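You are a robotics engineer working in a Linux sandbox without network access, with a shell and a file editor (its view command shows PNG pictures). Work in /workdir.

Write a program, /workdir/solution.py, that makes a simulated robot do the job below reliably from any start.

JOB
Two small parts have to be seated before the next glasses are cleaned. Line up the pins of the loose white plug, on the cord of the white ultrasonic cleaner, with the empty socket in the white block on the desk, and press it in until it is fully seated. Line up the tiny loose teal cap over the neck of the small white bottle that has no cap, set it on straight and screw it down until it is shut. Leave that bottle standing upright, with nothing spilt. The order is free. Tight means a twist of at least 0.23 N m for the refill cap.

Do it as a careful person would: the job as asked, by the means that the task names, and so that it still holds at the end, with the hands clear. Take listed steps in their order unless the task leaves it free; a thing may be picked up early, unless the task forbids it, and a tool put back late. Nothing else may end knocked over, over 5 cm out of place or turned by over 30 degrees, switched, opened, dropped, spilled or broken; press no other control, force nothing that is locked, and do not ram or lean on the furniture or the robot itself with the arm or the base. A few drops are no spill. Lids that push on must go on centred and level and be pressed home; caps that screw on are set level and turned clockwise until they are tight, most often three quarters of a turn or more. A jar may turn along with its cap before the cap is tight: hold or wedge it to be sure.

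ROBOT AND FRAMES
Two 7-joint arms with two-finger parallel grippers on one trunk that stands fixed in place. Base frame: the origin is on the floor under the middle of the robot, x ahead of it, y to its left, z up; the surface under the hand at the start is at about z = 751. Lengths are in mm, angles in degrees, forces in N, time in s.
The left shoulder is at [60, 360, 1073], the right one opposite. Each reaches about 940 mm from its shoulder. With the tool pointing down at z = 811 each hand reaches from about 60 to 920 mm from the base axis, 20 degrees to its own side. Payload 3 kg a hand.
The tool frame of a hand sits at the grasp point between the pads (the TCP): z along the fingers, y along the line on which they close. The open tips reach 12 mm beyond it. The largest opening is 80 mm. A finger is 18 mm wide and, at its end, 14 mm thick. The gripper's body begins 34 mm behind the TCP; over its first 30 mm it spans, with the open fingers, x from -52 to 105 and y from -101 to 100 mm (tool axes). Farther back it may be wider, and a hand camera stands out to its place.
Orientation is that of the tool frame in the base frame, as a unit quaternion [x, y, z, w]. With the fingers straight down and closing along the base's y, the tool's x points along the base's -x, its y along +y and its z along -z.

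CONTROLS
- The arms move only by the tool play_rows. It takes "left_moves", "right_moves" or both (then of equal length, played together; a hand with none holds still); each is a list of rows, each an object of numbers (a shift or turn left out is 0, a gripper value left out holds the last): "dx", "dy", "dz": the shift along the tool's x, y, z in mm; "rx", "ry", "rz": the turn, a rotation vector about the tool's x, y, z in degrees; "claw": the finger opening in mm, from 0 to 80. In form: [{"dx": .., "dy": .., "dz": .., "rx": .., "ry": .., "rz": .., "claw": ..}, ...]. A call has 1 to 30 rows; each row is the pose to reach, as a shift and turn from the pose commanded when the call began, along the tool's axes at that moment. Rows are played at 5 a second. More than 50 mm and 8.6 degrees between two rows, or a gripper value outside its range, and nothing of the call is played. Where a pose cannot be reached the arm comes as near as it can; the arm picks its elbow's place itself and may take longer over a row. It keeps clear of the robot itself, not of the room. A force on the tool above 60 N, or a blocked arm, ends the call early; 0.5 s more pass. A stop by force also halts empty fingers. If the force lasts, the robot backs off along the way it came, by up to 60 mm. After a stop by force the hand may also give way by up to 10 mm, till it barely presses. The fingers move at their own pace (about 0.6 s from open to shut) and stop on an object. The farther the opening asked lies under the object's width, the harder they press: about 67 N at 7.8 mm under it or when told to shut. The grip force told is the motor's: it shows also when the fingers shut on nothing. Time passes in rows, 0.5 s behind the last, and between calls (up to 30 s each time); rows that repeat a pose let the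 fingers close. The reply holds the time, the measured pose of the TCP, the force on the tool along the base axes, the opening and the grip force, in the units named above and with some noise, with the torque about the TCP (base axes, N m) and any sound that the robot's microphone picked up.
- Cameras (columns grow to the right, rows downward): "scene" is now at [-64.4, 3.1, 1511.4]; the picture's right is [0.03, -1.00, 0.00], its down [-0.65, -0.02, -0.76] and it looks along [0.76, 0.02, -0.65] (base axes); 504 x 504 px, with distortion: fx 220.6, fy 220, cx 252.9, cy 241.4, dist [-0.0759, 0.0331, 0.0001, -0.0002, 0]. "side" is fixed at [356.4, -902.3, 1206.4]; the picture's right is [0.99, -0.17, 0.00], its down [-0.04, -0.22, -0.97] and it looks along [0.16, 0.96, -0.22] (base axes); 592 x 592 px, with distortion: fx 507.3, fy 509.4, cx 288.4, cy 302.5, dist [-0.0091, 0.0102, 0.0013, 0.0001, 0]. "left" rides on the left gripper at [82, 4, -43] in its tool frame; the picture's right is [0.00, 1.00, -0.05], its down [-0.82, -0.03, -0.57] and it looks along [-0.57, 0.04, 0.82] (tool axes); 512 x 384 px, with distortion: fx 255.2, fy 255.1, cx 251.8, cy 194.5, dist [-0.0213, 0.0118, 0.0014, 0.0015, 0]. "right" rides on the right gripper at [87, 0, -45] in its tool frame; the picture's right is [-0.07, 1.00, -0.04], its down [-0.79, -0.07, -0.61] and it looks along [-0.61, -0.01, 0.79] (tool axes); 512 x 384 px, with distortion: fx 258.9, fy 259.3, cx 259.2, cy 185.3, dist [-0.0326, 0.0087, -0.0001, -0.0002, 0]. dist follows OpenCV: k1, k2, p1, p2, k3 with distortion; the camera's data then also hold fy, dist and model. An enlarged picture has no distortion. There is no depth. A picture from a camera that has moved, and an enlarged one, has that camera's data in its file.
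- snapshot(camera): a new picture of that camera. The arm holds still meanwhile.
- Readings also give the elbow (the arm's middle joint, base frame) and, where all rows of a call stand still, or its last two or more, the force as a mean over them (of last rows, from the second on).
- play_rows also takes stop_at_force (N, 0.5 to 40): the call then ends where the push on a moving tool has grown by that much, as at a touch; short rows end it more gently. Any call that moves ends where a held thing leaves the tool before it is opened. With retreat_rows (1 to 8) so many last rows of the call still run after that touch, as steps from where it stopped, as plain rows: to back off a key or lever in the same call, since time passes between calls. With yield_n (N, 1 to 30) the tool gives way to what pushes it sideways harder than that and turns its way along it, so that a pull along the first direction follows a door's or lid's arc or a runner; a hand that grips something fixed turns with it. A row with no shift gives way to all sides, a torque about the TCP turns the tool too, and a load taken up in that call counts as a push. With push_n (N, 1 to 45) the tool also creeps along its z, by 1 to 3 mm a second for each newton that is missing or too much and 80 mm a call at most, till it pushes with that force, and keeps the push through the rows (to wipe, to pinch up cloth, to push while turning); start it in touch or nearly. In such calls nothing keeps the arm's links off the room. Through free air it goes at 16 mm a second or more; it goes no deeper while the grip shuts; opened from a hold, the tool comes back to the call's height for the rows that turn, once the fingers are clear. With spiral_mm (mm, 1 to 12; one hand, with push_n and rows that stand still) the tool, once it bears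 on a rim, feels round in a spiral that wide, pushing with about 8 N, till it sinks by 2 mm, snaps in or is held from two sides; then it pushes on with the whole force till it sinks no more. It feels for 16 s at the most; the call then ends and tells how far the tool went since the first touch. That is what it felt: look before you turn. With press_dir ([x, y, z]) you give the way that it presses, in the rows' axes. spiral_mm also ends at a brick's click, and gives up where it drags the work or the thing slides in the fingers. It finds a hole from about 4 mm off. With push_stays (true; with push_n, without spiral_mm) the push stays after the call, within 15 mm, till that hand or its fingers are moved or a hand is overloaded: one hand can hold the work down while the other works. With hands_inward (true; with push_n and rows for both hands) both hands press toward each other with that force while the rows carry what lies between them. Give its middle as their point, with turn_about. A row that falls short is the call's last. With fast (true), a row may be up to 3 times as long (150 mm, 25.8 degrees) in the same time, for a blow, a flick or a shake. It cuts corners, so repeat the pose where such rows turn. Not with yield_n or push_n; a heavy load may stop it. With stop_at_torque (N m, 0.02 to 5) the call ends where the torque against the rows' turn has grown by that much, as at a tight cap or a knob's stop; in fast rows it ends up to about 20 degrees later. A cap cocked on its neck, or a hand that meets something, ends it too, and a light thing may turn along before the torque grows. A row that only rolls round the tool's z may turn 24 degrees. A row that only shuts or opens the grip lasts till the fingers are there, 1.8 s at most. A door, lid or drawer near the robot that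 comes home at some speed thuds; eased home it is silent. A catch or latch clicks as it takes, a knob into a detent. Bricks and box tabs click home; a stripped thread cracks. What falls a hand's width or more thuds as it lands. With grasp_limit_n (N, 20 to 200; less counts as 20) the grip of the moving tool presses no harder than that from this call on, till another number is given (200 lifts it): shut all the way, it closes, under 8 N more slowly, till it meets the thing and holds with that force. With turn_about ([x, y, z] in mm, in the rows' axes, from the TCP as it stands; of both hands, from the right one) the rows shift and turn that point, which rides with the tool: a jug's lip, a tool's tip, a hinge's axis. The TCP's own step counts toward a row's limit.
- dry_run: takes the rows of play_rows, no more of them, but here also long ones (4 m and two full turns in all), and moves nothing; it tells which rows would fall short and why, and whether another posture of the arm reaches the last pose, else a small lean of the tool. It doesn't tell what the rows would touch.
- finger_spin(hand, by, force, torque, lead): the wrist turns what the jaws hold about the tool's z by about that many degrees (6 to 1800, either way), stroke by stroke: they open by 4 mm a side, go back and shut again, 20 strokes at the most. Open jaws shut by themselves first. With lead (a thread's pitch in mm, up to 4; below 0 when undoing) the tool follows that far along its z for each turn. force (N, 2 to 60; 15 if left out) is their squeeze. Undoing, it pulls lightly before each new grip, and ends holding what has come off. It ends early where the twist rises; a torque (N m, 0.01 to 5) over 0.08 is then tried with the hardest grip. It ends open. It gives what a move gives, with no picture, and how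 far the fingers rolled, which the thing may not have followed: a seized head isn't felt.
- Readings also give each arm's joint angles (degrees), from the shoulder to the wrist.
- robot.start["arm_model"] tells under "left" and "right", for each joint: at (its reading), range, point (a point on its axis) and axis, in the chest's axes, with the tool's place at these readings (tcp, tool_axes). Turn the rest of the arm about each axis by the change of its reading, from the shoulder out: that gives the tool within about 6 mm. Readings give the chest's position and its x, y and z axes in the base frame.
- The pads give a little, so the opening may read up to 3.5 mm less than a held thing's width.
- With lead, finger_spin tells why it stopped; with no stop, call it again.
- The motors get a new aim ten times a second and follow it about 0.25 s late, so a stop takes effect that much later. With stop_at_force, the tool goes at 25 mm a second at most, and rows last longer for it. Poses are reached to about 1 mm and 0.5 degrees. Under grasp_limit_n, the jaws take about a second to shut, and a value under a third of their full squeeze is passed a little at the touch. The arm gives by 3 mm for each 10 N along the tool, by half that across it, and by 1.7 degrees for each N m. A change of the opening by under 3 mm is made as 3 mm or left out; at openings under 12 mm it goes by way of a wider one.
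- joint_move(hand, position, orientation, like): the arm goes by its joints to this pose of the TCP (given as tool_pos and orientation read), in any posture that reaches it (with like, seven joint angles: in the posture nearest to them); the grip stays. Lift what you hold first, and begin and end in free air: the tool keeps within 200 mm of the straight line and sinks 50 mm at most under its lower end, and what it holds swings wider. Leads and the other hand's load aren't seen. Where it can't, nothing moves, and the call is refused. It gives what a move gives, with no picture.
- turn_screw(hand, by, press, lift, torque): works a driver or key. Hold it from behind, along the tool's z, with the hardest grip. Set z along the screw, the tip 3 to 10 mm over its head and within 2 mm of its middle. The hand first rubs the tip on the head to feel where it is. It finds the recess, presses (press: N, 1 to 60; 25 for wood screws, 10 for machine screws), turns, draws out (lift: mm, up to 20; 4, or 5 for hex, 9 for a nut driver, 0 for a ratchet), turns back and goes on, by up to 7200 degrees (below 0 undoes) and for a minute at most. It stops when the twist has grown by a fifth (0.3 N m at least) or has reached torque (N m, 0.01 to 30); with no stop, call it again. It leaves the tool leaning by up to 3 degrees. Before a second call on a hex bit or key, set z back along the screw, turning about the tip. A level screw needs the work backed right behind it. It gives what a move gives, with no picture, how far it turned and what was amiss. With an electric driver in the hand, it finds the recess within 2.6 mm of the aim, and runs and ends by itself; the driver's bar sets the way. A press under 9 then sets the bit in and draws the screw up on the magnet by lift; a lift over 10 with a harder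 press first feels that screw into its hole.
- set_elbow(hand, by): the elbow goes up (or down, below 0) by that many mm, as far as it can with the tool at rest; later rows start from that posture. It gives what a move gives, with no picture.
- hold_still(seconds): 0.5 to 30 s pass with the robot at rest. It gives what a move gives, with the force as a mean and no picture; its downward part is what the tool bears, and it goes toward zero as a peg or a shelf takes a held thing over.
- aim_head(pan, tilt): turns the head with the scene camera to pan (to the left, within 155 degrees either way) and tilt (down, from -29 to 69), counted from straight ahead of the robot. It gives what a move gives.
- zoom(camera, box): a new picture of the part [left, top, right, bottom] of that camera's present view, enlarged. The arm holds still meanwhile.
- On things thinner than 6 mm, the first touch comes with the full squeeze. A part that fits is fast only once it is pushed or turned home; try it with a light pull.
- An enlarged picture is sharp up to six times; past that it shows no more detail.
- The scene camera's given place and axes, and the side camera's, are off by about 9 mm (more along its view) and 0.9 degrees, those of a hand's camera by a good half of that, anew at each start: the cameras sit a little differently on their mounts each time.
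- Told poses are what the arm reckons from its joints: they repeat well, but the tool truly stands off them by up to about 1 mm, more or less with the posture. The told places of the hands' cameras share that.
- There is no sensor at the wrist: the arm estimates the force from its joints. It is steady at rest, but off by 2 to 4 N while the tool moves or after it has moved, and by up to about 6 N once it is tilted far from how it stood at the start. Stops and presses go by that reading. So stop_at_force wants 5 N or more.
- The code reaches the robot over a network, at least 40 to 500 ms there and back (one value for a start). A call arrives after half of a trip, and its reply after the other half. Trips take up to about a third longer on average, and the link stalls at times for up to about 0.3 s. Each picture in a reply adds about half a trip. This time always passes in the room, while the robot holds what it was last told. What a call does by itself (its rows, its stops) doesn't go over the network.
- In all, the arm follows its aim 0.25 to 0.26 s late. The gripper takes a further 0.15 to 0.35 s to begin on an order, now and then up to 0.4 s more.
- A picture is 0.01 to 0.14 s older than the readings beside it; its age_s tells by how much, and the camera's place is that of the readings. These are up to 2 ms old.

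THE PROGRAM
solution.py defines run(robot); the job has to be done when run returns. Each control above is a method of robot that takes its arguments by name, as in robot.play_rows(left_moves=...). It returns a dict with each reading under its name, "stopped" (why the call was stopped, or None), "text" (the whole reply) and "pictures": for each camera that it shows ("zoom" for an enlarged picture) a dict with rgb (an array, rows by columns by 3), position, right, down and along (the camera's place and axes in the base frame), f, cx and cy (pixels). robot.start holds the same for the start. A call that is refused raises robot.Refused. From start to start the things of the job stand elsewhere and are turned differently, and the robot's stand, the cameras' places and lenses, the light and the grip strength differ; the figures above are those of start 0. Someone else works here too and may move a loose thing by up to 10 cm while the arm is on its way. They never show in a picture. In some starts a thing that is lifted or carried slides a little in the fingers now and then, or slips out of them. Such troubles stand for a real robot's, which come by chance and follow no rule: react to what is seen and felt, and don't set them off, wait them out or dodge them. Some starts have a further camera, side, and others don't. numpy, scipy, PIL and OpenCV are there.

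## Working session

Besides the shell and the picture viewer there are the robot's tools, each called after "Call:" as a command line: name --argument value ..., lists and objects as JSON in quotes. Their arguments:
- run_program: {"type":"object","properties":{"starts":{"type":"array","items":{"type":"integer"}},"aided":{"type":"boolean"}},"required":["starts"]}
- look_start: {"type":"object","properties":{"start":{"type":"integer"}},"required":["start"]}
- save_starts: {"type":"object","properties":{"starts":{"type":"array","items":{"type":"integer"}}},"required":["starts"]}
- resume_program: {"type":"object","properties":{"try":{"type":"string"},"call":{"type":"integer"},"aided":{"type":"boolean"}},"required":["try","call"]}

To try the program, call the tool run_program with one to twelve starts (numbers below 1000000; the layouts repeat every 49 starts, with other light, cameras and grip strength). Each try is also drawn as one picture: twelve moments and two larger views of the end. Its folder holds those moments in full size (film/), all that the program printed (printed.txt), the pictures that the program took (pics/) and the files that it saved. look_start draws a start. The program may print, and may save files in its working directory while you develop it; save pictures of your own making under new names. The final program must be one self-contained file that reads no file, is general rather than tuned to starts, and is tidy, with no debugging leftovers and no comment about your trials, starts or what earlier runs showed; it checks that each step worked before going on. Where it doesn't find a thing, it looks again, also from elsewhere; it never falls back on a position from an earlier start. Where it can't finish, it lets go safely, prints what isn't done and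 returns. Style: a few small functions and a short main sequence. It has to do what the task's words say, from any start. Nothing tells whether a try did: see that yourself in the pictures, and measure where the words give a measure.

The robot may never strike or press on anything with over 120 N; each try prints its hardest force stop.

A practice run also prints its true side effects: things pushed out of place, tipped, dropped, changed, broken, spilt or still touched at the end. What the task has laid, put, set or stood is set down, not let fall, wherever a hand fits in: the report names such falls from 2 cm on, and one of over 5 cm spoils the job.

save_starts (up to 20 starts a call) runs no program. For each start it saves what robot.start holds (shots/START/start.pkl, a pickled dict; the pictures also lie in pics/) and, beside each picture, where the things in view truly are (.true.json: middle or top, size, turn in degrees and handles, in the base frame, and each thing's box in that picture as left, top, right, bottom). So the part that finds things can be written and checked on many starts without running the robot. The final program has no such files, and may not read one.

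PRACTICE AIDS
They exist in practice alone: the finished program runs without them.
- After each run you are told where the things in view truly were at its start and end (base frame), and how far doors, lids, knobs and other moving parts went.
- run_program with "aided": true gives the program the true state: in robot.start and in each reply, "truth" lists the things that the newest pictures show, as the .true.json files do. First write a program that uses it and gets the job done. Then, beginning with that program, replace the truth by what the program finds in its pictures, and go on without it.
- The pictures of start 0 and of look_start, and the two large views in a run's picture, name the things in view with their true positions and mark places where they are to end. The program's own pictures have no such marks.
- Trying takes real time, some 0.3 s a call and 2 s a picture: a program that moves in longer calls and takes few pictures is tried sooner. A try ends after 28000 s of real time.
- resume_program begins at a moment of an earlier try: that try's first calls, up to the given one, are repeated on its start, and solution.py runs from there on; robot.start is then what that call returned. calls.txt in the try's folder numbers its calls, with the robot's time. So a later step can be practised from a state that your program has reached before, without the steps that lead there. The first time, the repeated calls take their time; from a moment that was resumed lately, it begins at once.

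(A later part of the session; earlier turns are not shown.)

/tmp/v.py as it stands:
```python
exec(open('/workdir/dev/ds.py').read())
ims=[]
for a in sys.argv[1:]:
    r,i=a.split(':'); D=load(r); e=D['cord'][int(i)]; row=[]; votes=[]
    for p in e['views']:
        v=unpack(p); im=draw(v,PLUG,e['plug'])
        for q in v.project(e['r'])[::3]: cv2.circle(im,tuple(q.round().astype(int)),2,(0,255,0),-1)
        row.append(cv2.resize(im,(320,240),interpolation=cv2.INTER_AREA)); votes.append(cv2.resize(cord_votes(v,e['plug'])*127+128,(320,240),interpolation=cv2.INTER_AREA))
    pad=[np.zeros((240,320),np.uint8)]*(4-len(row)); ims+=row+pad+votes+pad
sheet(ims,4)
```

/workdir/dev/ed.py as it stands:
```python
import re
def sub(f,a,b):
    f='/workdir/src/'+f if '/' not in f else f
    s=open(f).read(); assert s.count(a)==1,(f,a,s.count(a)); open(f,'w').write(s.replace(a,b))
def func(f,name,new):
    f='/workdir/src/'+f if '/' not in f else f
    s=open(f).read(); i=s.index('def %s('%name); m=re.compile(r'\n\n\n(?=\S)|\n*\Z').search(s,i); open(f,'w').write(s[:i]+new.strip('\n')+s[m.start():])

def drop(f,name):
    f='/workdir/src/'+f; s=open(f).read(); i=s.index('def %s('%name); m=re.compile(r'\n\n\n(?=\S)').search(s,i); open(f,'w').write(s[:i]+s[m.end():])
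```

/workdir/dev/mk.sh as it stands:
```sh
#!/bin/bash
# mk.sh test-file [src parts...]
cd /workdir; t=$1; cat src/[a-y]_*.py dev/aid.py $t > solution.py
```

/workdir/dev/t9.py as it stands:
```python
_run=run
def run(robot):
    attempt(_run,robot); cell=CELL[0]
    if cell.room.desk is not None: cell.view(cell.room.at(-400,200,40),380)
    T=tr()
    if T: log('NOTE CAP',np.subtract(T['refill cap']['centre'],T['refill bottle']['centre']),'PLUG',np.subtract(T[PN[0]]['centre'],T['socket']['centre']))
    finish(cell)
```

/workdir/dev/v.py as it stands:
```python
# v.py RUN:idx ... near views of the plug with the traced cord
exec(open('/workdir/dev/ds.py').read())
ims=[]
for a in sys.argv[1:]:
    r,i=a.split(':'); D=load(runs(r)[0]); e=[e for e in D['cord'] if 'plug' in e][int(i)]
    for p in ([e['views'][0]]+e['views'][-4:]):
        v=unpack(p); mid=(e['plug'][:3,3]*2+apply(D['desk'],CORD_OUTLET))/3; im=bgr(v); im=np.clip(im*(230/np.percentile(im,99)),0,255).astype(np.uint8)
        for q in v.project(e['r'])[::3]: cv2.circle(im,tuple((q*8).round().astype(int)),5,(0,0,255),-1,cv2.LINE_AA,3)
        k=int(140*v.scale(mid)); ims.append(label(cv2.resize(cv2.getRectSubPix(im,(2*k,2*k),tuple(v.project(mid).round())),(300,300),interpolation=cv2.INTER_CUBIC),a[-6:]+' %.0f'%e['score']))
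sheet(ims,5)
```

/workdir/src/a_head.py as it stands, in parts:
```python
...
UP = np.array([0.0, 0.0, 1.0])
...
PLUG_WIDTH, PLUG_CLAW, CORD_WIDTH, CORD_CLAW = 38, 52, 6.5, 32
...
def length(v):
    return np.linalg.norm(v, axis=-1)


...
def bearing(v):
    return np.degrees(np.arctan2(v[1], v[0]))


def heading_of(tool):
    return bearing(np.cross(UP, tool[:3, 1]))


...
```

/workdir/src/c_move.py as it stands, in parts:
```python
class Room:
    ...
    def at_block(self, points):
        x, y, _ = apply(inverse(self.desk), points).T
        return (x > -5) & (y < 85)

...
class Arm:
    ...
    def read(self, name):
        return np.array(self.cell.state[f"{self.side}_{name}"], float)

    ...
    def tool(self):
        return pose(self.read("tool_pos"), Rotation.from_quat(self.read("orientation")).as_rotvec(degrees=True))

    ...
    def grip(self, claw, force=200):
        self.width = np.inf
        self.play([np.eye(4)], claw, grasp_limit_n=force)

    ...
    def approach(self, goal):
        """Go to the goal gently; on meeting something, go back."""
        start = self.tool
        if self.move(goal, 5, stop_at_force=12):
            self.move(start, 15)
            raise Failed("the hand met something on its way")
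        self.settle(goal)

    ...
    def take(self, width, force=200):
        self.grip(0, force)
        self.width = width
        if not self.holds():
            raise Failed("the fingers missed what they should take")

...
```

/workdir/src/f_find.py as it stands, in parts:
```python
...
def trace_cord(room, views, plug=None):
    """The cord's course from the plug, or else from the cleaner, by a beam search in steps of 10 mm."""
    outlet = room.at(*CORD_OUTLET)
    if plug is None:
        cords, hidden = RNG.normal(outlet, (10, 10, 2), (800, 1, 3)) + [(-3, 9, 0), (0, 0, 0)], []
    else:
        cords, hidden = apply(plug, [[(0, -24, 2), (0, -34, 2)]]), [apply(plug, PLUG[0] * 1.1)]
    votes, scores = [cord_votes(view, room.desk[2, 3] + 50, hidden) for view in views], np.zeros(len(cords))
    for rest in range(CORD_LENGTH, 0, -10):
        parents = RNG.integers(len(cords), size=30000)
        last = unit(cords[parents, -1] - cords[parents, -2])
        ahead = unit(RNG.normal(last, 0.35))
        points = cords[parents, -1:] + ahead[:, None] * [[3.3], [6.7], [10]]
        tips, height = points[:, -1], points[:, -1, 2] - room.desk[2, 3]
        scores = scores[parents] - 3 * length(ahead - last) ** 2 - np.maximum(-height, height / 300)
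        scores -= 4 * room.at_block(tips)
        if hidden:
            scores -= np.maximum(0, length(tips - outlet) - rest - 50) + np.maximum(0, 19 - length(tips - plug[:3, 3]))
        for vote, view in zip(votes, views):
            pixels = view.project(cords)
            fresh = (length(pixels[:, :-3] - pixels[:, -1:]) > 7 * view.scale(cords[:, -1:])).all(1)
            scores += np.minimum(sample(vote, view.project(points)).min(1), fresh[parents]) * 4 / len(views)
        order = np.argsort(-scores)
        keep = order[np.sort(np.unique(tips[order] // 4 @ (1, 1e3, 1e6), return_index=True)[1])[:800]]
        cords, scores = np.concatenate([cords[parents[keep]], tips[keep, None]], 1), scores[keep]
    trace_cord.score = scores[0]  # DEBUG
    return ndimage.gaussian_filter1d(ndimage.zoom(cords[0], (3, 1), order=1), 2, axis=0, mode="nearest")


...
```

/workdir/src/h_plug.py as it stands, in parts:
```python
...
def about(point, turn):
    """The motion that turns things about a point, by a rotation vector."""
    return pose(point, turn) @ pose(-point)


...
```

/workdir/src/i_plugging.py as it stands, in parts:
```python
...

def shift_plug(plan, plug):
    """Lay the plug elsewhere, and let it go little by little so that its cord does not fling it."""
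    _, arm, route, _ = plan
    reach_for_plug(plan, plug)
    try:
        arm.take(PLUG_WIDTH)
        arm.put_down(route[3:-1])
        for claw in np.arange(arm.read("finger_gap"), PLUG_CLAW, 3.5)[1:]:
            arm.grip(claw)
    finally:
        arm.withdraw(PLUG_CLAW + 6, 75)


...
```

View /tmp/m.png

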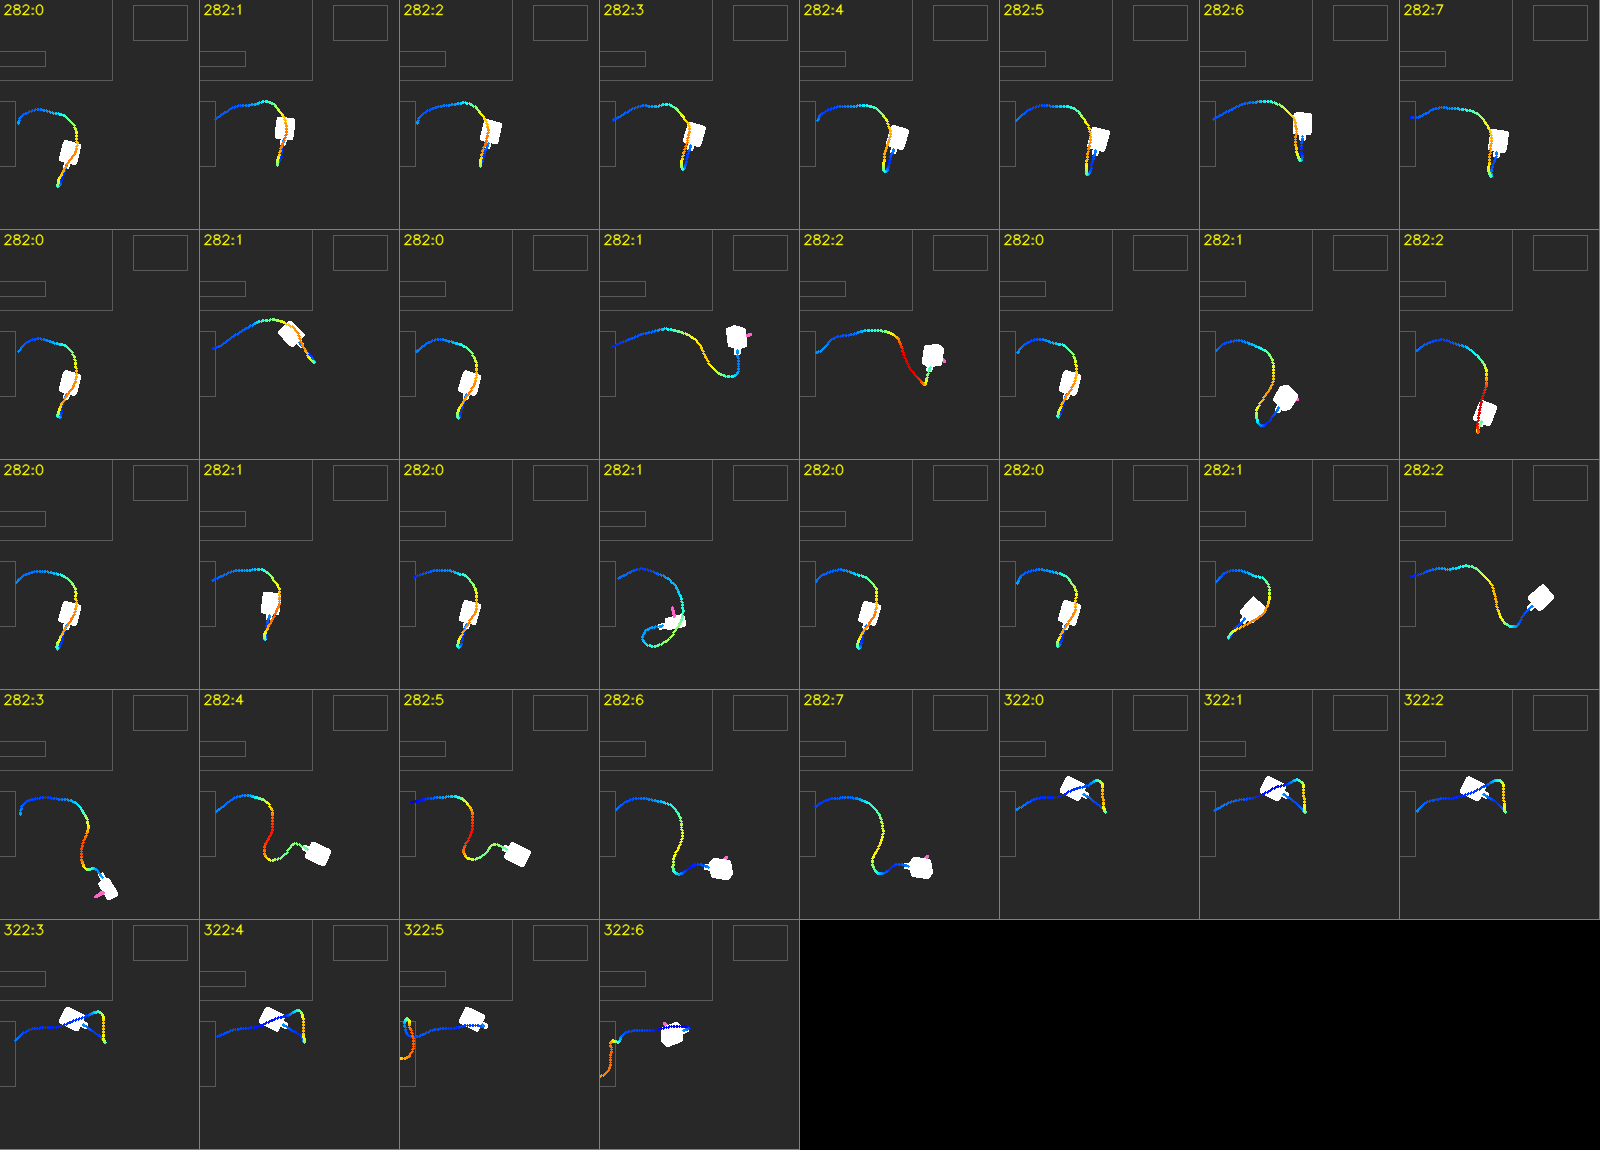

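```bash
cd /workdir && grep -B4 "FAILED the fingers missed" runs/071_start322/long.txt runs/069_start282/long.txt runs/07[01]*/long.txt -h | grep -E "gap (4[0-9]|3[0-9]|[0-2]?[0-9])\.[0-9] " | cut -c1-150; cat dev/tc.py; grep -c "missed" runs/0[67]*/log.txt | grep -v ":0"
```

```text
   #130 play_ r 200.1 [783.2, 70.8, 775.7] F [0.1, 0.0, -0.1] Tz -0.11 -0.34 gap 45.0 46.7 [ 27.  77.   8.  42.  -3.  46. -14.]  
   #203 play_ r 322.5 [783.2, 71.0, 775.0] F [1.3, 0.1, 0.8] Tz -0.04 -0.02 gap 45.2 46.8 [ 26.  77.   9.  42.  -5.  46. -14.]  
   #278 play_ r 446.4 [782.5, 71.9, 775.0] F [2.0, -0.4, 0.5] Tz -0.07 -0.26 gap 44.8 46.8 [ 26.  76.  10.  44.  -7.  45. -13.]  
   #350 play_ r 566.1 [782.4, 72.0, 774.5] F [1.7, -1.3, 0.8] Tz -0.02 -0.17 gap 45.0 46.8 [ 26.  77.  10.  42.  -6.  46. -14.]  
   #424 play_ r 690.3 [782.1, 72.3, 774.8] F [1.1, 0.2, 0.2] Tz -0.12 -0.25 gap 45.2 46.5 [ 26.  77.   9.  42.  -5.  46. -14.]  
   #498 play_ r 816.3 [782.6, 66.0, 773.6] F [-0.1, -2.7, 11.0] Tz -0.13 -0.05 gap 45.7 46.4 [27. 69.  4. 61. 62. 27. 89.]  
   #117 play_ r 167.8 [569.0, 19.0, 774.8] F [-1.4, -1.0, -1.8] Tz 0.07 0.04 gap 0.0 35.9 [ 37.  40.  -5. 112. -82.  10.  33.]  
   #408 play_ r 622.2 [558.8, -64.2, 775.1] F [-0.9, -0.5, -1.1] Tz 0.02 0.18 gap 43.3 52.1 [  6.  40.  21. 134.  -4. -22. -23.]  
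   #561 play_ r 865.0 [531.9, -70.7, 774.1] F [-2.2, 0.9, -1.0] Tz 0.12 -0.16 gap 45.6 51.7 [ -18.   44.   40.  125.  -91.   19. -162.]  
   #130 play_ r 200.1 [783.2, 70.8, 775.7] F [0.1, 0.0, -0.1] Tz -0.11 -0.34 gap 45.0 46.7 [ 27.  77.   8.  42.  -3.  46. -14.]  
   #203 play_ r 322.5 [783.2, 71.0, 775.0] F [1.3, 0.1, 0.8] Tz -0.04 -0.02 gap 45.2 46.8 [ 26.  77.   9.  42.  -5.  46. -14.]  
   #278 play_ r 446.4 [782.5, 71.9, 775.0] F [2.0, -0.4, 0.5] Tz -0.07 -0.26 gap 44.8 46.8 [ 26.  76.  10.  44.  -7.  45. -13.]  
   #350 play_ r 566.1 [782.4, 72.0, 774.5] F [1.7, -1.3, 0.8] Tz -0.02 -0.17 gap 45.0 46.8 [ 26.  77.  10.  42.  -6.  46. -14.]  
   #424 play_ r 690.3 [782.1, 72.3, 774.8] F [1.1, 0.2, 0.2] Tz -0.12 -0.25 gap 45.2 46.5 [ 26.  77.   9.  42.  -5.  46. -14.]  
   #498 play_ r 816.3 [782.6, 66.0, 773.6] F [-0.1, -2.7, 11.0] Tz -0.13 -0.05 gap 45.7 46.4 [27. 69.  4. 61. 62. 27. 89.]  
   #115 play_ r 169.9 [704.7, -24.4, 783.5] F [-2.5, -2.3, 3.6] Tz 0.0 -0.14 gap 0.0 21.4 [ 2. 57. 22. 87. 60. 43. 53.]  
# tc.py RUN...: re-trace stored states; shows those that differ
exec(open('/workdir/dev/ds.py').read())
s=open('/workdir/dev/s3.py').read(); exec(s[s.index('def top'):s.index('for r in runs')])
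ims=[];n=0;sc=[]
for r in runs(*sys.argv[1:]):
    try: D=load(r); D['desk']
    except Exception: continue
    room=Room(); room.desk=D['desk']; I=inverse(room.desk)
    for i,e in enumerate([e for e in D.get('cord',[]) if 'plug' in e and len(e['views'])>3]):
        c=trace_cord(room,[unpack(p) for p in e['views']],e['plug']); n+=1; m=min(len(c),len(e['r'])); d=length(c[:m]-e['r'][:m]).max(); sc.append(trace_cord.score)
        if d>25 or trace_cord.score<60:
            ims+=[label(top(I@e['plug'],apply(I,x)),t) for x,t in ((e['r'],r[:3]+' '+r[9:]+':%d'%i),(c,'new %.0f'%trace_cord.score))]
print(n,len(ims)//2,np.percentile(sc,(0,5,50))); sheet(ims[:48],8)
runs/060_start277/log.txt:2
runs/063_start277/log.txt:2
runs/064_start277/log.txt:2
runs/066_start282/log.txt:2
runs/068_start277/log.txt:2
runs/069_start277/log.txt:2
runs/069_start282/log.txt:6
runs/071_start322/log.txt:12
runs/071_start326/log.txt:2
```

```bash
cd /workdir && python - <<'E'
exec(open('dev/ed.py').read())
sub('f_find.py',"""        scores = scores[parents] - 3 * length(ahead - last) ** 2 - np.maximum(-height, height / 300)
        scores -= 4 * room.at_block(tips)
""","""        scores = scores[parents] - 3 * length(ahead - last) ** 2 - 10 * length(ahead - last) ** 6
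        scores -= np.maximum(-height, height / 300) + 4 * room.at_block(tips)
""")
sub('i_plugging.py','''def shift_plug(plan, plug):''','''def take_plug(arm, plug):
    """Close the fingers on the plug. Where they jam askew on its corners, turn them a little nearer to square."""
    arm.grip(0)
    if arm.read("finger_gap") > PLUG_WIDTH + 4:
        skew = (bearing(plug[:3, 1]) - heading_of(arm.tool) + 45) % 90 - 45
        arm.grip(PLUG_CLAW)
        arm.approach(about(arm.tool[:3, 3], 9 * np.sign(skew) * UP) @ arm.tool)
    arm.take(PLUG_WIDTH)


def shift_plug(plan, plug):''')
sub('i_plugging.py','''        arm.take(PLUG_WIDTH)
        arm.put_down''','''        take_plug(arm, plug)
        arm.put_down''')
sub('i_plugging.py','''        arm.take(PLUG_WIDTH)
        arm.carry''','''        take_plug(arm, plug)
        arm.carry''')
E
export OMP_NUM_THREADS=1; time timeout 560 python dev/tc.py 071_start32 071_start33 071_start31 071_start29 069_start282 070_start3
```

```text
41 3 [36.61 63.02 89.29]
real	2m30.987s
user	2m27.894s
sys	0m1.870s
```

View /tmp/m.png

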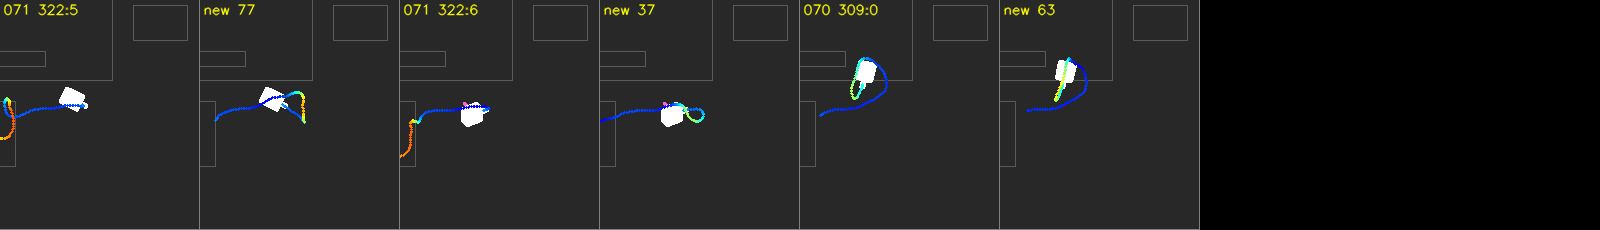

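```bash
cd /workdir && python dev/v.py 071_start322:6 070_start309:0
```

```text
(no output)
```

View /tmp/m.png

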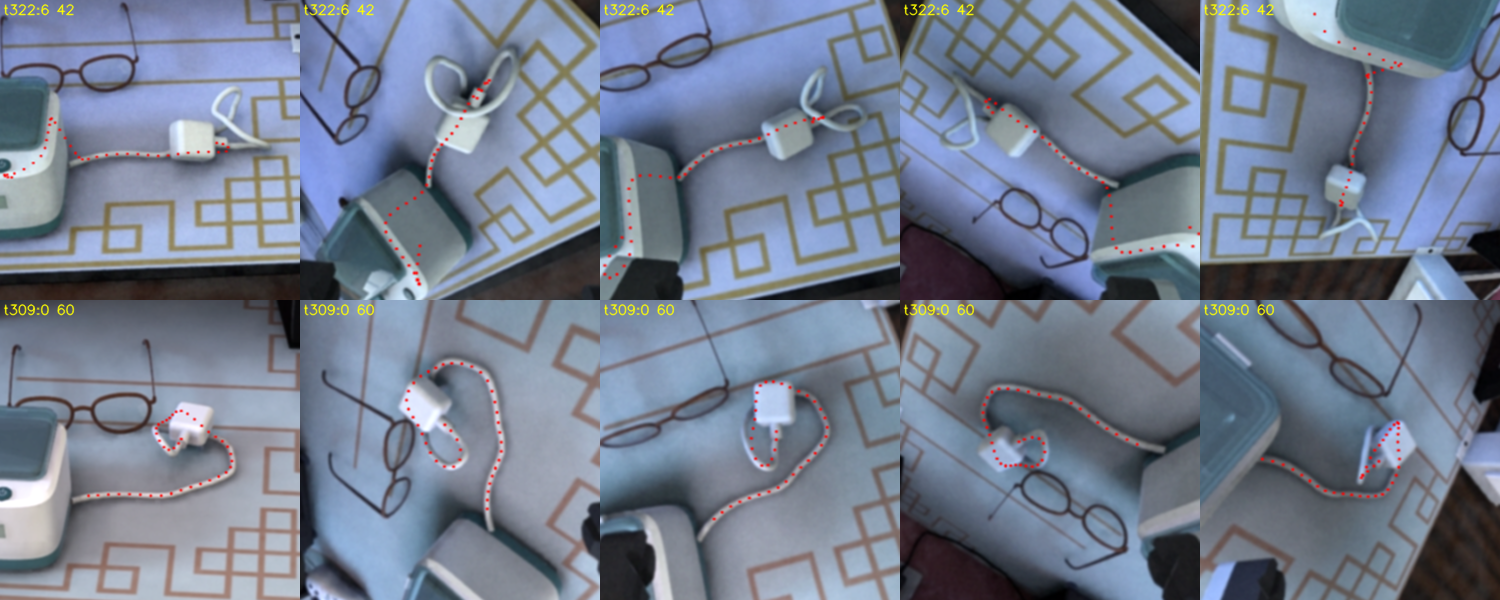

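```bash
cd /workdir && sed -i 's/- 10 \* length(ahead - last) \*\* 6/- 7 * length(ahead - last) ** 6/' src/f_find.py && dev/mk.sh dev/t9.py
```

```text
(no output)
```

Call:
run_program --starts '[356,371,365,366,367,369,370,372,373,374]' --aided true

```text
start 356: the program ran to its end; ended at 1104 s after 630 calls; force stops 0; side effects: none; picture: runs/075_start356/film.png
truly, at the start (base frame, mm): ultrasonic cleaner plug middle [746.0, -56.0, 762.0], turned -43.0 degrees; socket middle [909.0, -231.0, 821.0], turned -93.0 degrees; refill bottle middle [535.0, 182.0, 793.0], turned -49.0 degrees; cleaner lid middle [743.0, 173.0, 834.0], turned to -0.0 degrees (shut 0.0, open 98.0); cleaner start button middle [679.0, 116.0, 825.0], slid to -0.0 (shut 0.0, open 2.0); refill cap middle [680.0, 480.0, 842.0], turned -110.0 degrees; refill cap middle [527.0, -88.0, 748.0], turned -54.0 degrees; ultrasonic cleaner middle [732.0, 174.0, 784.0], turned -93.0 degrees; empty refill bottle middle [680.0, 480.0, 795.0], turned -110.0 degrees; lens brush middle [749.0, 375.0, 749.0], turned -54.0 degrees; keyboard middle [934.0, 75.0, 1031.0], turned -96.0 degrees; ultrasonic cleaner cord middle [748.0, -60.0, 771.0]; measuring jug middle [547.0, 569.0, 814.0], turned -93.0 degrees
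truly, at the end (base frame, mm): ultrasonic cleaner plug middle [896.0, -230.0, 821.0], turned -93.0 degrees; socket middle [909.0, -231.0, 821.0], turned -93.0 degrees; refill bottle middle [538.0, 182.0, 793.0], turned -48.0 degrees; measuring jug middle [547.0, 569.0, 814.0], turned -93.0 degrees
truly, parts that move: cleaner lid turns from 0 (shut) to 98 (open) degrees: -0 at the start, -0 to -0 on the way, -0 at the end; cleaner start button slides from 0 (shut) to 2 (open) mm: -0 at the start, -0 to -0 on the way, -0 at the end; reading glasses left temple turns from 84 (shut) to 0 (open) degrees: 0 at the start, 0 to 0 on the way, 0 at the end; desk lamp switch slides from 0 (shut) to 2 (open) mm: -0 at the start, -0 to -0 on the way, -0 at the end; reading glasses right temple turns from 88 (shut) to 0 (open) degrees: 0 at the start, 0 to 0 on the way, 0 at the end; top pedestal drawer slides from 0 (shut) to 455 (open) mm: 0 at the start, 0 to 0 on the way, 0 at the end; computer power button slides from 0 (shut) to 2 (open) mm: -0 at the start, -0 to -0 on the way, -0 at the end; middle pedestal drawer slides from 0 (shut) to 455 (open) mm: 0 at the start, 0 to 0 on the way, 0 at the end
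plug_in, try 1: the plug could not be laid within reach

start 371: the program ran to its end; ended at 2800 s after 1841 calls; force stops 0; side effects: none; picture: runs/075_start371/film.png
truly, at the start (base frame, mm): ultrasonic cleaner plug middle [786.0, 76.0, 760.0], turned -25.0 degrees; socket middle [921.0, -96.0, 819.0], turned -87.0 degrees; refill bottle middle [417.0, -42.0, 791.0], turned 52.0 degrees; cleaner start button middle [659.0, 227.0, 823.0], slid to -0.0 (shut 0.0, open 2.0); cleaner lid middle [717.0, 290.0, 832.0], turned to -0.0 degrees (shut 0.0, open 98.0); keyboard middle [912.0, 216.0, 1028.0], turned -92.0 degrees; ultrasonic cleaner middle [706.0, 289.0, 781.0], turned -87.0 degrees; refill cap middle [631.0, 584.0, 840.0], turned -100.0 degrees; lens brush middle [752.0, 433.0, 747.0], turned -17.0 degrees; reading glasses middle [855.0, 197.0, 763.0], turned -79.0 degrees; ultrasonic cleaner cord middle [768.0, 60.0, 764.0]; refill cap middle [530.0, 12.0, 746.0], turned -91.0 degrees
truly, at the end (base frame, mm): ultrasonic cleaner plug middle [908.0, -96.0, 819.0], turned -89.0 degrees; socket middle [921.0, -96.0, 819.0], turned -87.0 degrees; refill bottle middle [418.0, -39.0, 791.0], turned 53.0 degrees; refill cap middle [631.0, 584.0, 840.0], turned -100.0 degrees; measuring jug middle [483.0, 665.0, 811.0], turned -87.0 degrees
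truly, parts that move: cleaner start button slides from 0 (shut) to 2 (open) mm: -0 at the start, -0 to -0 on the way, -0 at the end; cleaner lid turns from 0 (shut) to 98 (open) degrees: -0 at the start, -0 to -0 on the way, -0 at the end; reading glasses left temple turns from 84 (shut) to 0 (open) degrees: 0 at the start, 0 to 0 on the way, 0 at the end; desk lamp switch slides from 0 (shut) to 2 (open) mm: -0 at the start, -0 to -0 on the way, -0 at the end; reading glasses right temple turns from 88 (shut) to 0 (open) degrees: 0 at the start, 0 to 0 on the way, 0 at the end; computer power button slides from 0 (shut) to 2 (open) mm: -0 at the start, -0 to -0 on the way, -0 at the end; top pedestal drawer slides from 0 (shut) to 455 (open) mm: 0 at the start, 0 to 0 on the way, 0 at the end; middle pedestal drawer slides from 0 (shut) to 455 (open) mm: 0 at the start, 0 to 0 on the way, 0 at the end
plug_in, try 1: the plug could not be laid within reach
plug_in, try 2: the plug could not be laid within reach
plug_in, try 3: the plug could not be laid within reach
plug_in, try 4: the plug could not be laid within reach
plug_in, try 5: the plug could not be laid within reach

start 365: the program ran to its end; ended at 850 s after 569 calls; force stops 0; side effects: none; picture: runs/075_start365/film.png
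truly, at the start (base frame, mm): ultrasonic cleaner plug middle [603.0, 26.0, 775.0], turned 159.0 degrees; socket middle [775.0, -187.0, 834.0], turned -95.0 degrees; refill bottle middle [328.0, 119.0, 806.0], turned -169.0 degrees; keyboard middle [817.0, 144.0, 1042.0], turned -96.0 degrees; cleaner lid middle [625.0, 223.0, 847.0], turned to -0.0 degrees (shut 0.0, open 98.0); cleaner start button middle [558.0, 169.0, 838.0], slid to -0.0 (shut 0.0, open 2.0); ultrasonic cleaner middle [614.0, 224.0, 796.0], turned -95.0 degrees; refill cap middle [572.0, 523.0, 855.0], turned -88.0 degrees; reading glasses middle [749.0, 112.0, 778.0], turned -87.0 degrees; ultrasonic cleaner cord middle [663.0, 57.0, 783.0]; computer power button middle [937.0, 258.0, 900.0], slid to -0.0 (shut 0.0, open 2.0); lens brush middle [677.0, 451.0, 762.0], turned -16.0 degrees; empty refill bottle middle [572.0, 523.0, 807.0], turned -88.0 degrees; reading glasses right temple middle [834.0, 182.0, 777.0], turned to 0.0 degrees (shut 88.0, open 0.0); refill cap middle [394.0, -47.0, 761.0], turned -119.0 degrees
truly, at the end (base frame, mm): ultrasonic cleaner plug middle [762.0, -186.0, 834.0], turned -95.0 degrees; socket middle [775.0, -187.0, 834.0], turned -95.0 degrees; refill bottle middle [329.0, 120.0, 806.0], turned -168.0 degrees; refill cap middle [572.0, 523.0, 855.0], turned -88.0 degrees; measuring jug middle [482.0, 679.0, 826.0], turned -44.0 degrees; empty refill bottle middle [572.0, 523.0, 807.0], turned -88.0 degrees
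truly, parts that move: cleaner lid turns from 0 (shut) to 98 (open) degrees: -0 at the start, -0 to -0 on the way, -0 at the end; cleaner start button slides from 0 (shut) to 2 (open) mm: -0 at the start, -0 to -0 on the way, -0 at the end; computer power button slides from 0 (shut) to 2 (open) mm: -0 at the start, -0 to -0 on the way, -0 at the end; reading glasses right temple turns from 88 (shut) to 0 (open) degrees: 0 at the start, 0 to 0 on the way, 0 at the end; reading glasses left temple turns from 84 (shut) to 0 (open) degrees: 0 at the start, 0 to 0 on the way, 0 at the end; desk lamp switch slides from 0 (shut) to 2 (open) mm: -0 at the start, -0 to -0 on the way, -0 at the end; monitor screen turns from 0 (shut) to 15 (open) degrees: -0 at the start, -0 to -0 on the way, -0 at the end; top pedestal drawer slides from 0 (shut) to 455 (open) mm: 0 at the start, 0 to 0 on the way, 0 at the end
plug_in, try 1: the plug is not in the socket

start 366: the program ran to its end; ended at 1348 s after 698 calls; force stops 0; side effects: none; picture: runs/075_start366/film.png
truly, at the start (base frame, mm): ultrasonic cleaner plug middle [866.0, 55.0, 760.0], turned -35.0 degrees; socket middle [952.0, -49.0, 819.0], turned -85.0 degrees; refill bottle middle [497.0, 328.0, 791.0], turned -36.0 degrees; cleaner start button middle [678.0, 265.0, 823.0], slid to -0.0 (shut 0.0, open 2.0); cleaner lid middle [734.0, 330.0, 832.0], turned to -0.0 degrees (shut 0.0, open 98.0); ultrasonic cleaner middle [723.0, 329.0, 781.0], turned -85.0 degrees; keyboard middle [927.0, 296.0, 1027.0], turned -86.0 degrees; refill cap middle [653.0, 616.0, 840.0], turned -48.0 degrees; lens brush middle [720.0, 523.0, 747.0], turned 32.0 degrees; empty refill bottle middle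 [653.0, 616.0, 792.0], turned -48.0 degrees; reading glasses middle [874.0, 242.0, 763.0], turned -77.0 degrees; refill cap middle [564.0, 40.0, 746.0], turned -80.0 degrees
truly, at the end (base frame, mm): ultrasonic cleaner plug middle [938.0, -50.0, 819.0], turned -87.0 degrees; socket middle [952.0, -49.0, 819.0], turned -85.0 degrees; refill bottle middle [497.0, 325.0, 791.0], turned -35.0 degrees; refill cap middle [497.0, 325.0, 838.0], turned 111.0 degrees
truly, parts that move: cleaner start button slides from 0 (shut) to 2 (open) mm: -0 at the start, -0 to -0 on the way, -0 at the end; cleaner lid turns from 0 (shut) to 98 (open) degrees: -0 at the start, -0 to -0 on the way, -0 at the end; reading glasses left temple turns from 84 (shut) to 0 (open) degrees: 0 at the start, 0 to 0 on the way, 0 at the end; desk lamp switch slides from 0 (shut) to 2 (open) mm: -0 at the start, -0 to -0 on the way, -0 at the end; reading glasses right temple turns from 88 (shut) to 0 (open) degrees: 0 at the start, 0 to 0 on the way, 0 at the end; top pedestal drawer slides from 0 (shut) to 455 (open) mm: 0 at the start, 0 to 0 on the way, 0 at the end; computer power button slides from 0 (shut) to 2 (open) mm: -0 at the start, -0 to -0 on the way, -0 at the end; red glasses case lid turns from 0 (shut) to 96 (open) degrees: -0 at the start, -0 to -0 on the way, -0 at the end
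plug_in, try 1: the plug has turned in the fingers
plug_in, try 2: the plug has turned in the fingers
plug_in, try 3: the plug has turned in the fingers

start 367: the program ran to its end; ended at 760 s after 491 calls; force stops 0; side effects: none; picture: runs/075_start367/film.png
truly, at the start (base frame, mm): ultrasonic cleaner plug middle [660.0, 30.0, 776.0], turned -177.0 degrees; socket middle [894.0, -227.0, 835.0], turned -95.0 degrees; refill bottle middle [568.0, -142.0, 807.0], turned -34.0 degrees; cleaner start button middle [677.0, 128.0, 839.0], slid to -0.0 (shut 0.0, open 2.0); cleaner lid middle [744.0, 183.0, 848.0], turned to -0.0 degrees (shut 0.0, open 98.0); keyboard middle [916.0, 97.0, 1044.0], turned -93.0 degrees; ultrasonic cleaner middle [733.0, 184.0, 797.0], turned -95.0 degrees; refill cap middle [520.0, -85.0, 762.0], turned -61.0 degrees; ultrasonic cleaner cord middle [722.0, 4.0, 799.0]
truly, at the end (base frame, mm): ultrasonic cleaner plug middle [881.0, -226.0, 835.0], turned -95.0 degrees; socket middle [894.0, -227.0, 835.0], turned -95.0 degrees; refill bottle middle [570.0, -144.0, 807.0], turned -35.0 degrees; measuring jug middle [538.0, 534.0, 827.0], turned -37.0 degrees
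truly, parts that move: cleaner start button slides from 0 (shut) to 2 (open) mm: -0 at the start, -0 to -0 on the way, -0 at the end; cleaner lid turns from 0 (shut) to 98 (open) degrees: -0 at the start, -0 to -0 on the way, -0 at the end; reading glasses left temple turns from 84 (shut) to 0 (open) degrees: 0 at the start, 0 to 0 on the way, 0 at the end; desk lamp switch slides from 0 (shut) to 2 (open) mm: -0 at the start, -0 to -0 on the way, -0 at the end; reading glasses right temple turns from 88 (shut) to 0 (open) degrees: 0 at the start, 0 to 0 on the way, 0 at the end; top pedestal drawer slides from 0 (shut) to 455 (open) mm: 0 at the start, 0 to 0 on the way, 0 at the end; computer power button slides from 0 (shut) to 2 (open) mm: -0 at the start, -0 to -0 on the way, -0 at the end; middle pedestal drawer slides from 0 (shut) to 455 (open) mm: 0 at the start, 0 to 0 on the way, 0 at the end
plug_in, try 1: the plug was not found
plug_in, try 2: what the hand carried slipped out or got caught

start 369: the program ran to its end; ended at 585 s after 358 calls; force stops 0; side effects: none; picture: runs/075_start369/film.png
truly, at the start (base frame, mm): ultrasonic cleaner plug middle [877.0, -94.0, 769.0], turned 123.0 degrees; socket middle [944.0, -211.0, 829.0], turned -93.0 degrees; refill bottle middle [481.0, 60.0, 801.0], turned 136.0 degrees; refill cap middle [579.0, -85.0, 756.0], turned -81.0 degrees; cleaner start button middle [713.0, 136.0, 833.0], slid to -0.0 (shut 0.0, open 2.0); cleaner lid middle [777.0, 193.0, 842.0], turned to -0.0 degrees (shut 0.0, open 98.0); keyboard middle [953.0, 114.0, 1038.0], turned -91.0 degrees
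truly, at the end (base frame, mm): ultrasonic cleaner plug middle [930.0, -210.0, 829.0], turned -94.0 degrees; socket middle [944.0, -211.0, 829.0], turned -93.0 degrees; refill bottle middle [485.0, 61.0, 801.0], turned 136.0 degrees; measuring jug middle [569.0, 612.0, 821.0], turned -58.0 degrees
truly, parts that move: cleaner start button slides from 0 (shut) to 2 (open) mm: -0 at the start, -0 to -0 on the way, -0 at the end; cleaner lid turns from 0 (shut) to 98 (open) degrees: -0 at the start, -0 to -0 on the way, -0 at the end; reading glasses left temple turns from 84 (shut) to 0 (open) degrees: 0 at the start, 0 to 0 on the way, 0 at the end; desk lamp switch slides from 0 (shut) to 2 (open) mm: -0 at the start, -0 to -0 on the way, -0 at the end; reading glasses right temple turns from 88 (shut) to 0 (open) degrees: 0 at the start, 0 to 0 on the way, 0 at the end; computer power button slides from 0 (shut) to 2 (open) mm: -0 at the start, -0 to -0 on the way, -0 at the end; top pedestal drawer slides from 0 (shut) to 455 (open) mm: 0 at the start, 0 to 0 on the way, 0 at the end; middle pedestal drawer slides from 0 (shut) to 455 (open) mm: 0 at the start, 0 to 0 on the way, 0 at the end

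start 370: the program ran to its end; ended at 533 s after 364 calls; force stops 0; side effects: none; picture: runs/075_start370/film.png
truly, at the start (base frame, mm): ultrasonic cleaner plug middle [608.0, 57.0, 778.0], turned 126.0 degrees; socket middle [830.0, -150.0, 836.0], turned -90.0 degrees; refill bottle middle [475.0, 198.0, 807.0], turned 124.0 degrees; cleaner start button middle [584.0, 186.0, 839.0], slid to -0.0 (shut 0.0, open 2.0); cleaner lid middle [646.0, 246.0, 849.0], turned to -0.0 degrees (shut 0.0, open 98.0); keyboard middle [825.0, 175.0, 1044.0], turned -88.0 degrees; ultrasonic cleaner middle [635.0, 246.0, 798.0], turned -90.0 degrees; refill cap middle [596.0, 541.0, 856.0], turned -127.0 degrees; ultrasonic cleaner cord middle [674.0, 55.0, 797.0]; refill cap middle [441.0, -39.0, 763.0], turned -96.0 degrees; empty refill bottle middle [596.0, 541.0, 809.0], turned -127.0 degrees; reading glasses middle [779.0, 146.0, 779.0], turned -82.0 degrees; lens brush middle [677.0, 484.0, 764.0], turned -3.0 degrees
truly, at the end (base frame, mm): ultrasonic cleaner plug middle [816.0, -150.0, 835.0], turned -91.0 degrees; socket middle [830.0, -150.0, 836.0], turned -90.0 degrees; refill bottle middle [477.0, 201.0, 807.0], turned 124.0 degrees; refill cap middle [596.0, 541.0, 856.0], turned -127.0 degrees; measuring jug middle [433.0, 633.0, 828.0], turned -90.0 degrees; empty refill bottle middle [596.0, 541.0, 809.0], turned -127.0 degrees; refill cap middle [477.0, 201.0, 855.0], turned 93.0 degrees
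truly, parts that move: cleaner start button slides from 0 (shut) to 2 (open) mm: -0 at the start, -0 to -0 on the way, -0 at the end; cleaner lid turns from 0 (shut) to 98 (open) degrees: -0 at the start, -0 to -0 on the way, -0 at the end; reading glasses left temple turns from 84 (shut) to 0 (open) degrees: 0 at the start, 0 to 0 on the way, 0 at the end; reading glasses right temple turns from 88 (shut) to 0 (open) degrees: 0 at the start, 0 to 0 on the way, 0 at the end; desk lamp switch slides from 0 (shut) to 2 (open) mm: -0 at the start, -0 to -0 on the way, -0 at the end; computer power button slides from 0 (shut) to 2 (open) mm: -0 at the start, -0 to -0 on the way, -0 at the end; top pedestal drawer slides from 0 (shut) to 455 (open) mm: 0 at the start, 0 to 0 on the way, 0 at the end; middle pedestal drawer slides from 0 (shut) to 455 (open) mm: 0 at the start, 0 to 0 on the way, 0 at the end

start 372: the program ran to its end; ended at 521 s after 352 calls; force stops 0; side effects: none; picture: runs/075_start372/film.png
truly, at the start (base frame, mm): ultrasonic cleaner plug middle [559.0, -14.0, 772.0], turned 135.0 degrees; socket middle [817.0, -124.0, 829.0], turned -91.0 degrees; refill bottle middle [427.0, 160.0, 801.0], turned 101.0 degrees; cleaner start button middle [576.0, 216.0, 833.0], slid to -0.0 (shut 0.0, open 2.0); cleaner lid middle [638.0, 275.0, 842.0], turned to -0.0 degrees (shut 0.0, open 98.0); keyboard middle [816.0, 201.0, 1037.0], turned -89.0 degrees; ultrasonic cleaner middle [628.0, 275.0, 791.0], turned -91.0 degrees; ultrasonic cleaner cord middle [651.0, 44.0, 778.0]; refill cap middle [426.0, -6.0, 756.0], turned -47.0 degrees; refill cap middle [574.0, 569.0, 850.0], turned -147.0 degrees
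truly, at the end (base frame, mm): ultrasonic cleaner plug middle [804.0, -123.0, 829.0], turned -91.0 degrees; socket middle [817.0, -124.0, 829.0], turned -91.0 degrees; refill bottle middle [430.0, 164.0, 801.0], turned 101.0 degrees; refill cap middle [574.0, 569.0, 850.0], turned -147.0 degrees; measuring jug middle [426.0, 627.0, 821.0], turned -36.0 degrees
truly, parts that move: cleaner start button slides from 0 (shut) to 2 (open) mm: -0 at the start, -0 to -0 on the way, -0 at the end; cleaner lid turns from 0 (shut) to 98 (open) degrees: -0 at the start, -0 to -0 on the way, -0 at the end; reading glasses left temple turns from 84 (shut) to 0 (open) degrees: 0 at the start, 0 to 0 on the way, 0 at the end; desk lamp switch slides from 0 (shut) to 2 (open) mm: -0 at the start, -0 to -0 on the way, -0 at the end; reading glasses right temple turns from 88 (shut) to 0 (open) degrees: 0 at the start, 0 to 0 on the way, 0 at the end; top pedestal drawer slides from 0 (shut) to 455 (open) mm: 0 at the start, 0 to 0 on the way, 0 at the end; computer power button slides from 0 (shut) to 2 (open) mm: -0 at the start, -0 to -0 on the way, -0 at the end; middle pedestal drawer slides from 0 (shut) to 455 (open) mm: 0 at the start, 0 to 0 on the way, 0 at the end

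start 373: the program ran to its end; ended at 536 s after 373 calls; force stops 0; side effects: none; picture: runs/075_start373/film.png
truly, at the start (base frame, mm): ultrasonic cleaner plug middle [713.0, -110.0, 778.0], turned 177.0 degrees; socket middle [901.0, -249.0, 836.0], turned -94.0 degrees; refill bottle middle [438.0, 90.0, 808.0], turned -126.0 degrees; cleaner start button middle [678.0, 103.0, 840.0], slid to -0.0 (shut 0.0, open 2.0); refill cap middle [518.0, -104.0, 763.0], turned -133.0 degrees; cleaner lid middle [743.0, 158.0, 849.0], turned to -0.0 degrees (shut 0.0, open 98.0); ultrasonic cleaner middle [732.0, 159.0, 798.0], turned -94.0 degrees; refill cap middle [705.0, 456.0, 856.0], turned -127.0 degrees
truly, at the end (base frame, mm): ultrasonic cleaner plug middle [887.0, -248.0, 836.0], turned -94.0 degrees; socket middle [901.0, -249.0, 836.0], turned -94.0 degrees; refill bottle middle [438.0, 90.0, 808.0], turned -127.0 degrees; measuring jug middle [535.0, 585.0, 828.0], turned -71.0 degrees
truly, parts that move: cleaner start button slides from 0 (shut) to 2 (open) mm: -0 at the start, -0 to -0 on the way, -0 at the end; cleaner lid turns from 0 (shut) to 98 (open) degrees: -0 at the start, -0 to -0 on the way, -0 at the end; reading glasses left temple turns from 84 (shut) to 0 (open) degrees: 0 at the start, 0 to 0 on the way, 0 at the end; reading glasses right temple turns from 88 (shut) to 0 (open) degrees: 0 at the start, 0 to 0 on the way, 0 at the end; top pedestal drawer slides from 0 (shut) to 455 (open) mm: 0 at the start, 0 to 0 on the way, 0 at the end; middle pedestal drawer slides from 0 (shut) to 455 (open) mm: 0 at the start, 0 to 0 on the way, 0 at the end
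shut_bottle, try 1: joint_move was refused: it found no way there; nothing moved

start 374: the program ran to its end; ended at 628 s after 346 calls; force stops 0; side effects: none; picture: runs/075_start374/film.png
truly, at the start (base frame, mm): ultrasonic cleaner plug middle [768.0, 49.0, 776.0], turned 127.0 degrees; socket middle [916.0, -162.0, 835.0], turned -88.0 degrees; refill bottle middle [424.0, -127.0, 807.0], turned 127.0 degrees; cleaner start button middle [657.0, 164.0, 839.0], slid to -0.0 (shut 0.0, open 2.0); cleaner lid middle [716.0, 226.0, 848.0], turned to -0.0 degrees (shut 0.0, open 98.0); keyboard middle [898.0, 162.0, 1044.0], turned -86.0 degrees; ultrasonic cleaner middle [705.0, 226.0, 797.0], turned -88.0 degrees; refill cap middle [535.0, -46.0, 762.0], turned -98.0 degrees; ultrasonic cleaner cord middle [798.0, 42.0, 772.0]
truly, at the end (base frame, mm): ultrasonic cleaner plug middle [902.0, -163.0, 835.0], turned -88.0 degrees; socket middle [916.0, -162.0, 835.0], turned -88.0 degrees; refill bottle middle [422.0, -120.0, 807.0], turned 127.0 degrees; measuring jug middle [501.0, 625.0, 827.0], turned -86.0 degrees; refill cap middle [651.0, 522.0, 856.0], turned -79.0 degrees
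truly, parts that move: cleaner start button slides from 0 (shut) to 2 (open) mm: -0 at the start, -0 to -0 on the way, -0 at the end; cleaner lid turns from 0 (shut) to 98 (open) degrees: -0 at the start, -0 to -0 on the way, -0 at the end; reading glasses left temple turns from 84 (shut) to 0 (open) degrees: 0 at the start, 0 to 0 on the way, 0 at the end; desk lamp switch slides from 0 (shut) to 2 (open) mm: -0 at the start, -0 to -0 on the way, -0 at the end; reading glasses right temple turns from 88 (shut) to 0 (open) degrees: 0 at the start, 0 to 0 on the way, 0 at the end; computer power button slides from 0 (shut) to 2 (open) mm: -0 at the start, -0 to -0 on the way, -0 at the end; top pedestal drawer slides from 0 (shut) to 455 (open) mm: 0 at the start, 0 to 0 on the way, 0 at the end; middle pedestal drawer slides from 0 (shut) to 455 (open) mm: 0 at the start, 0 to 0 on the way, 0 at the end
```

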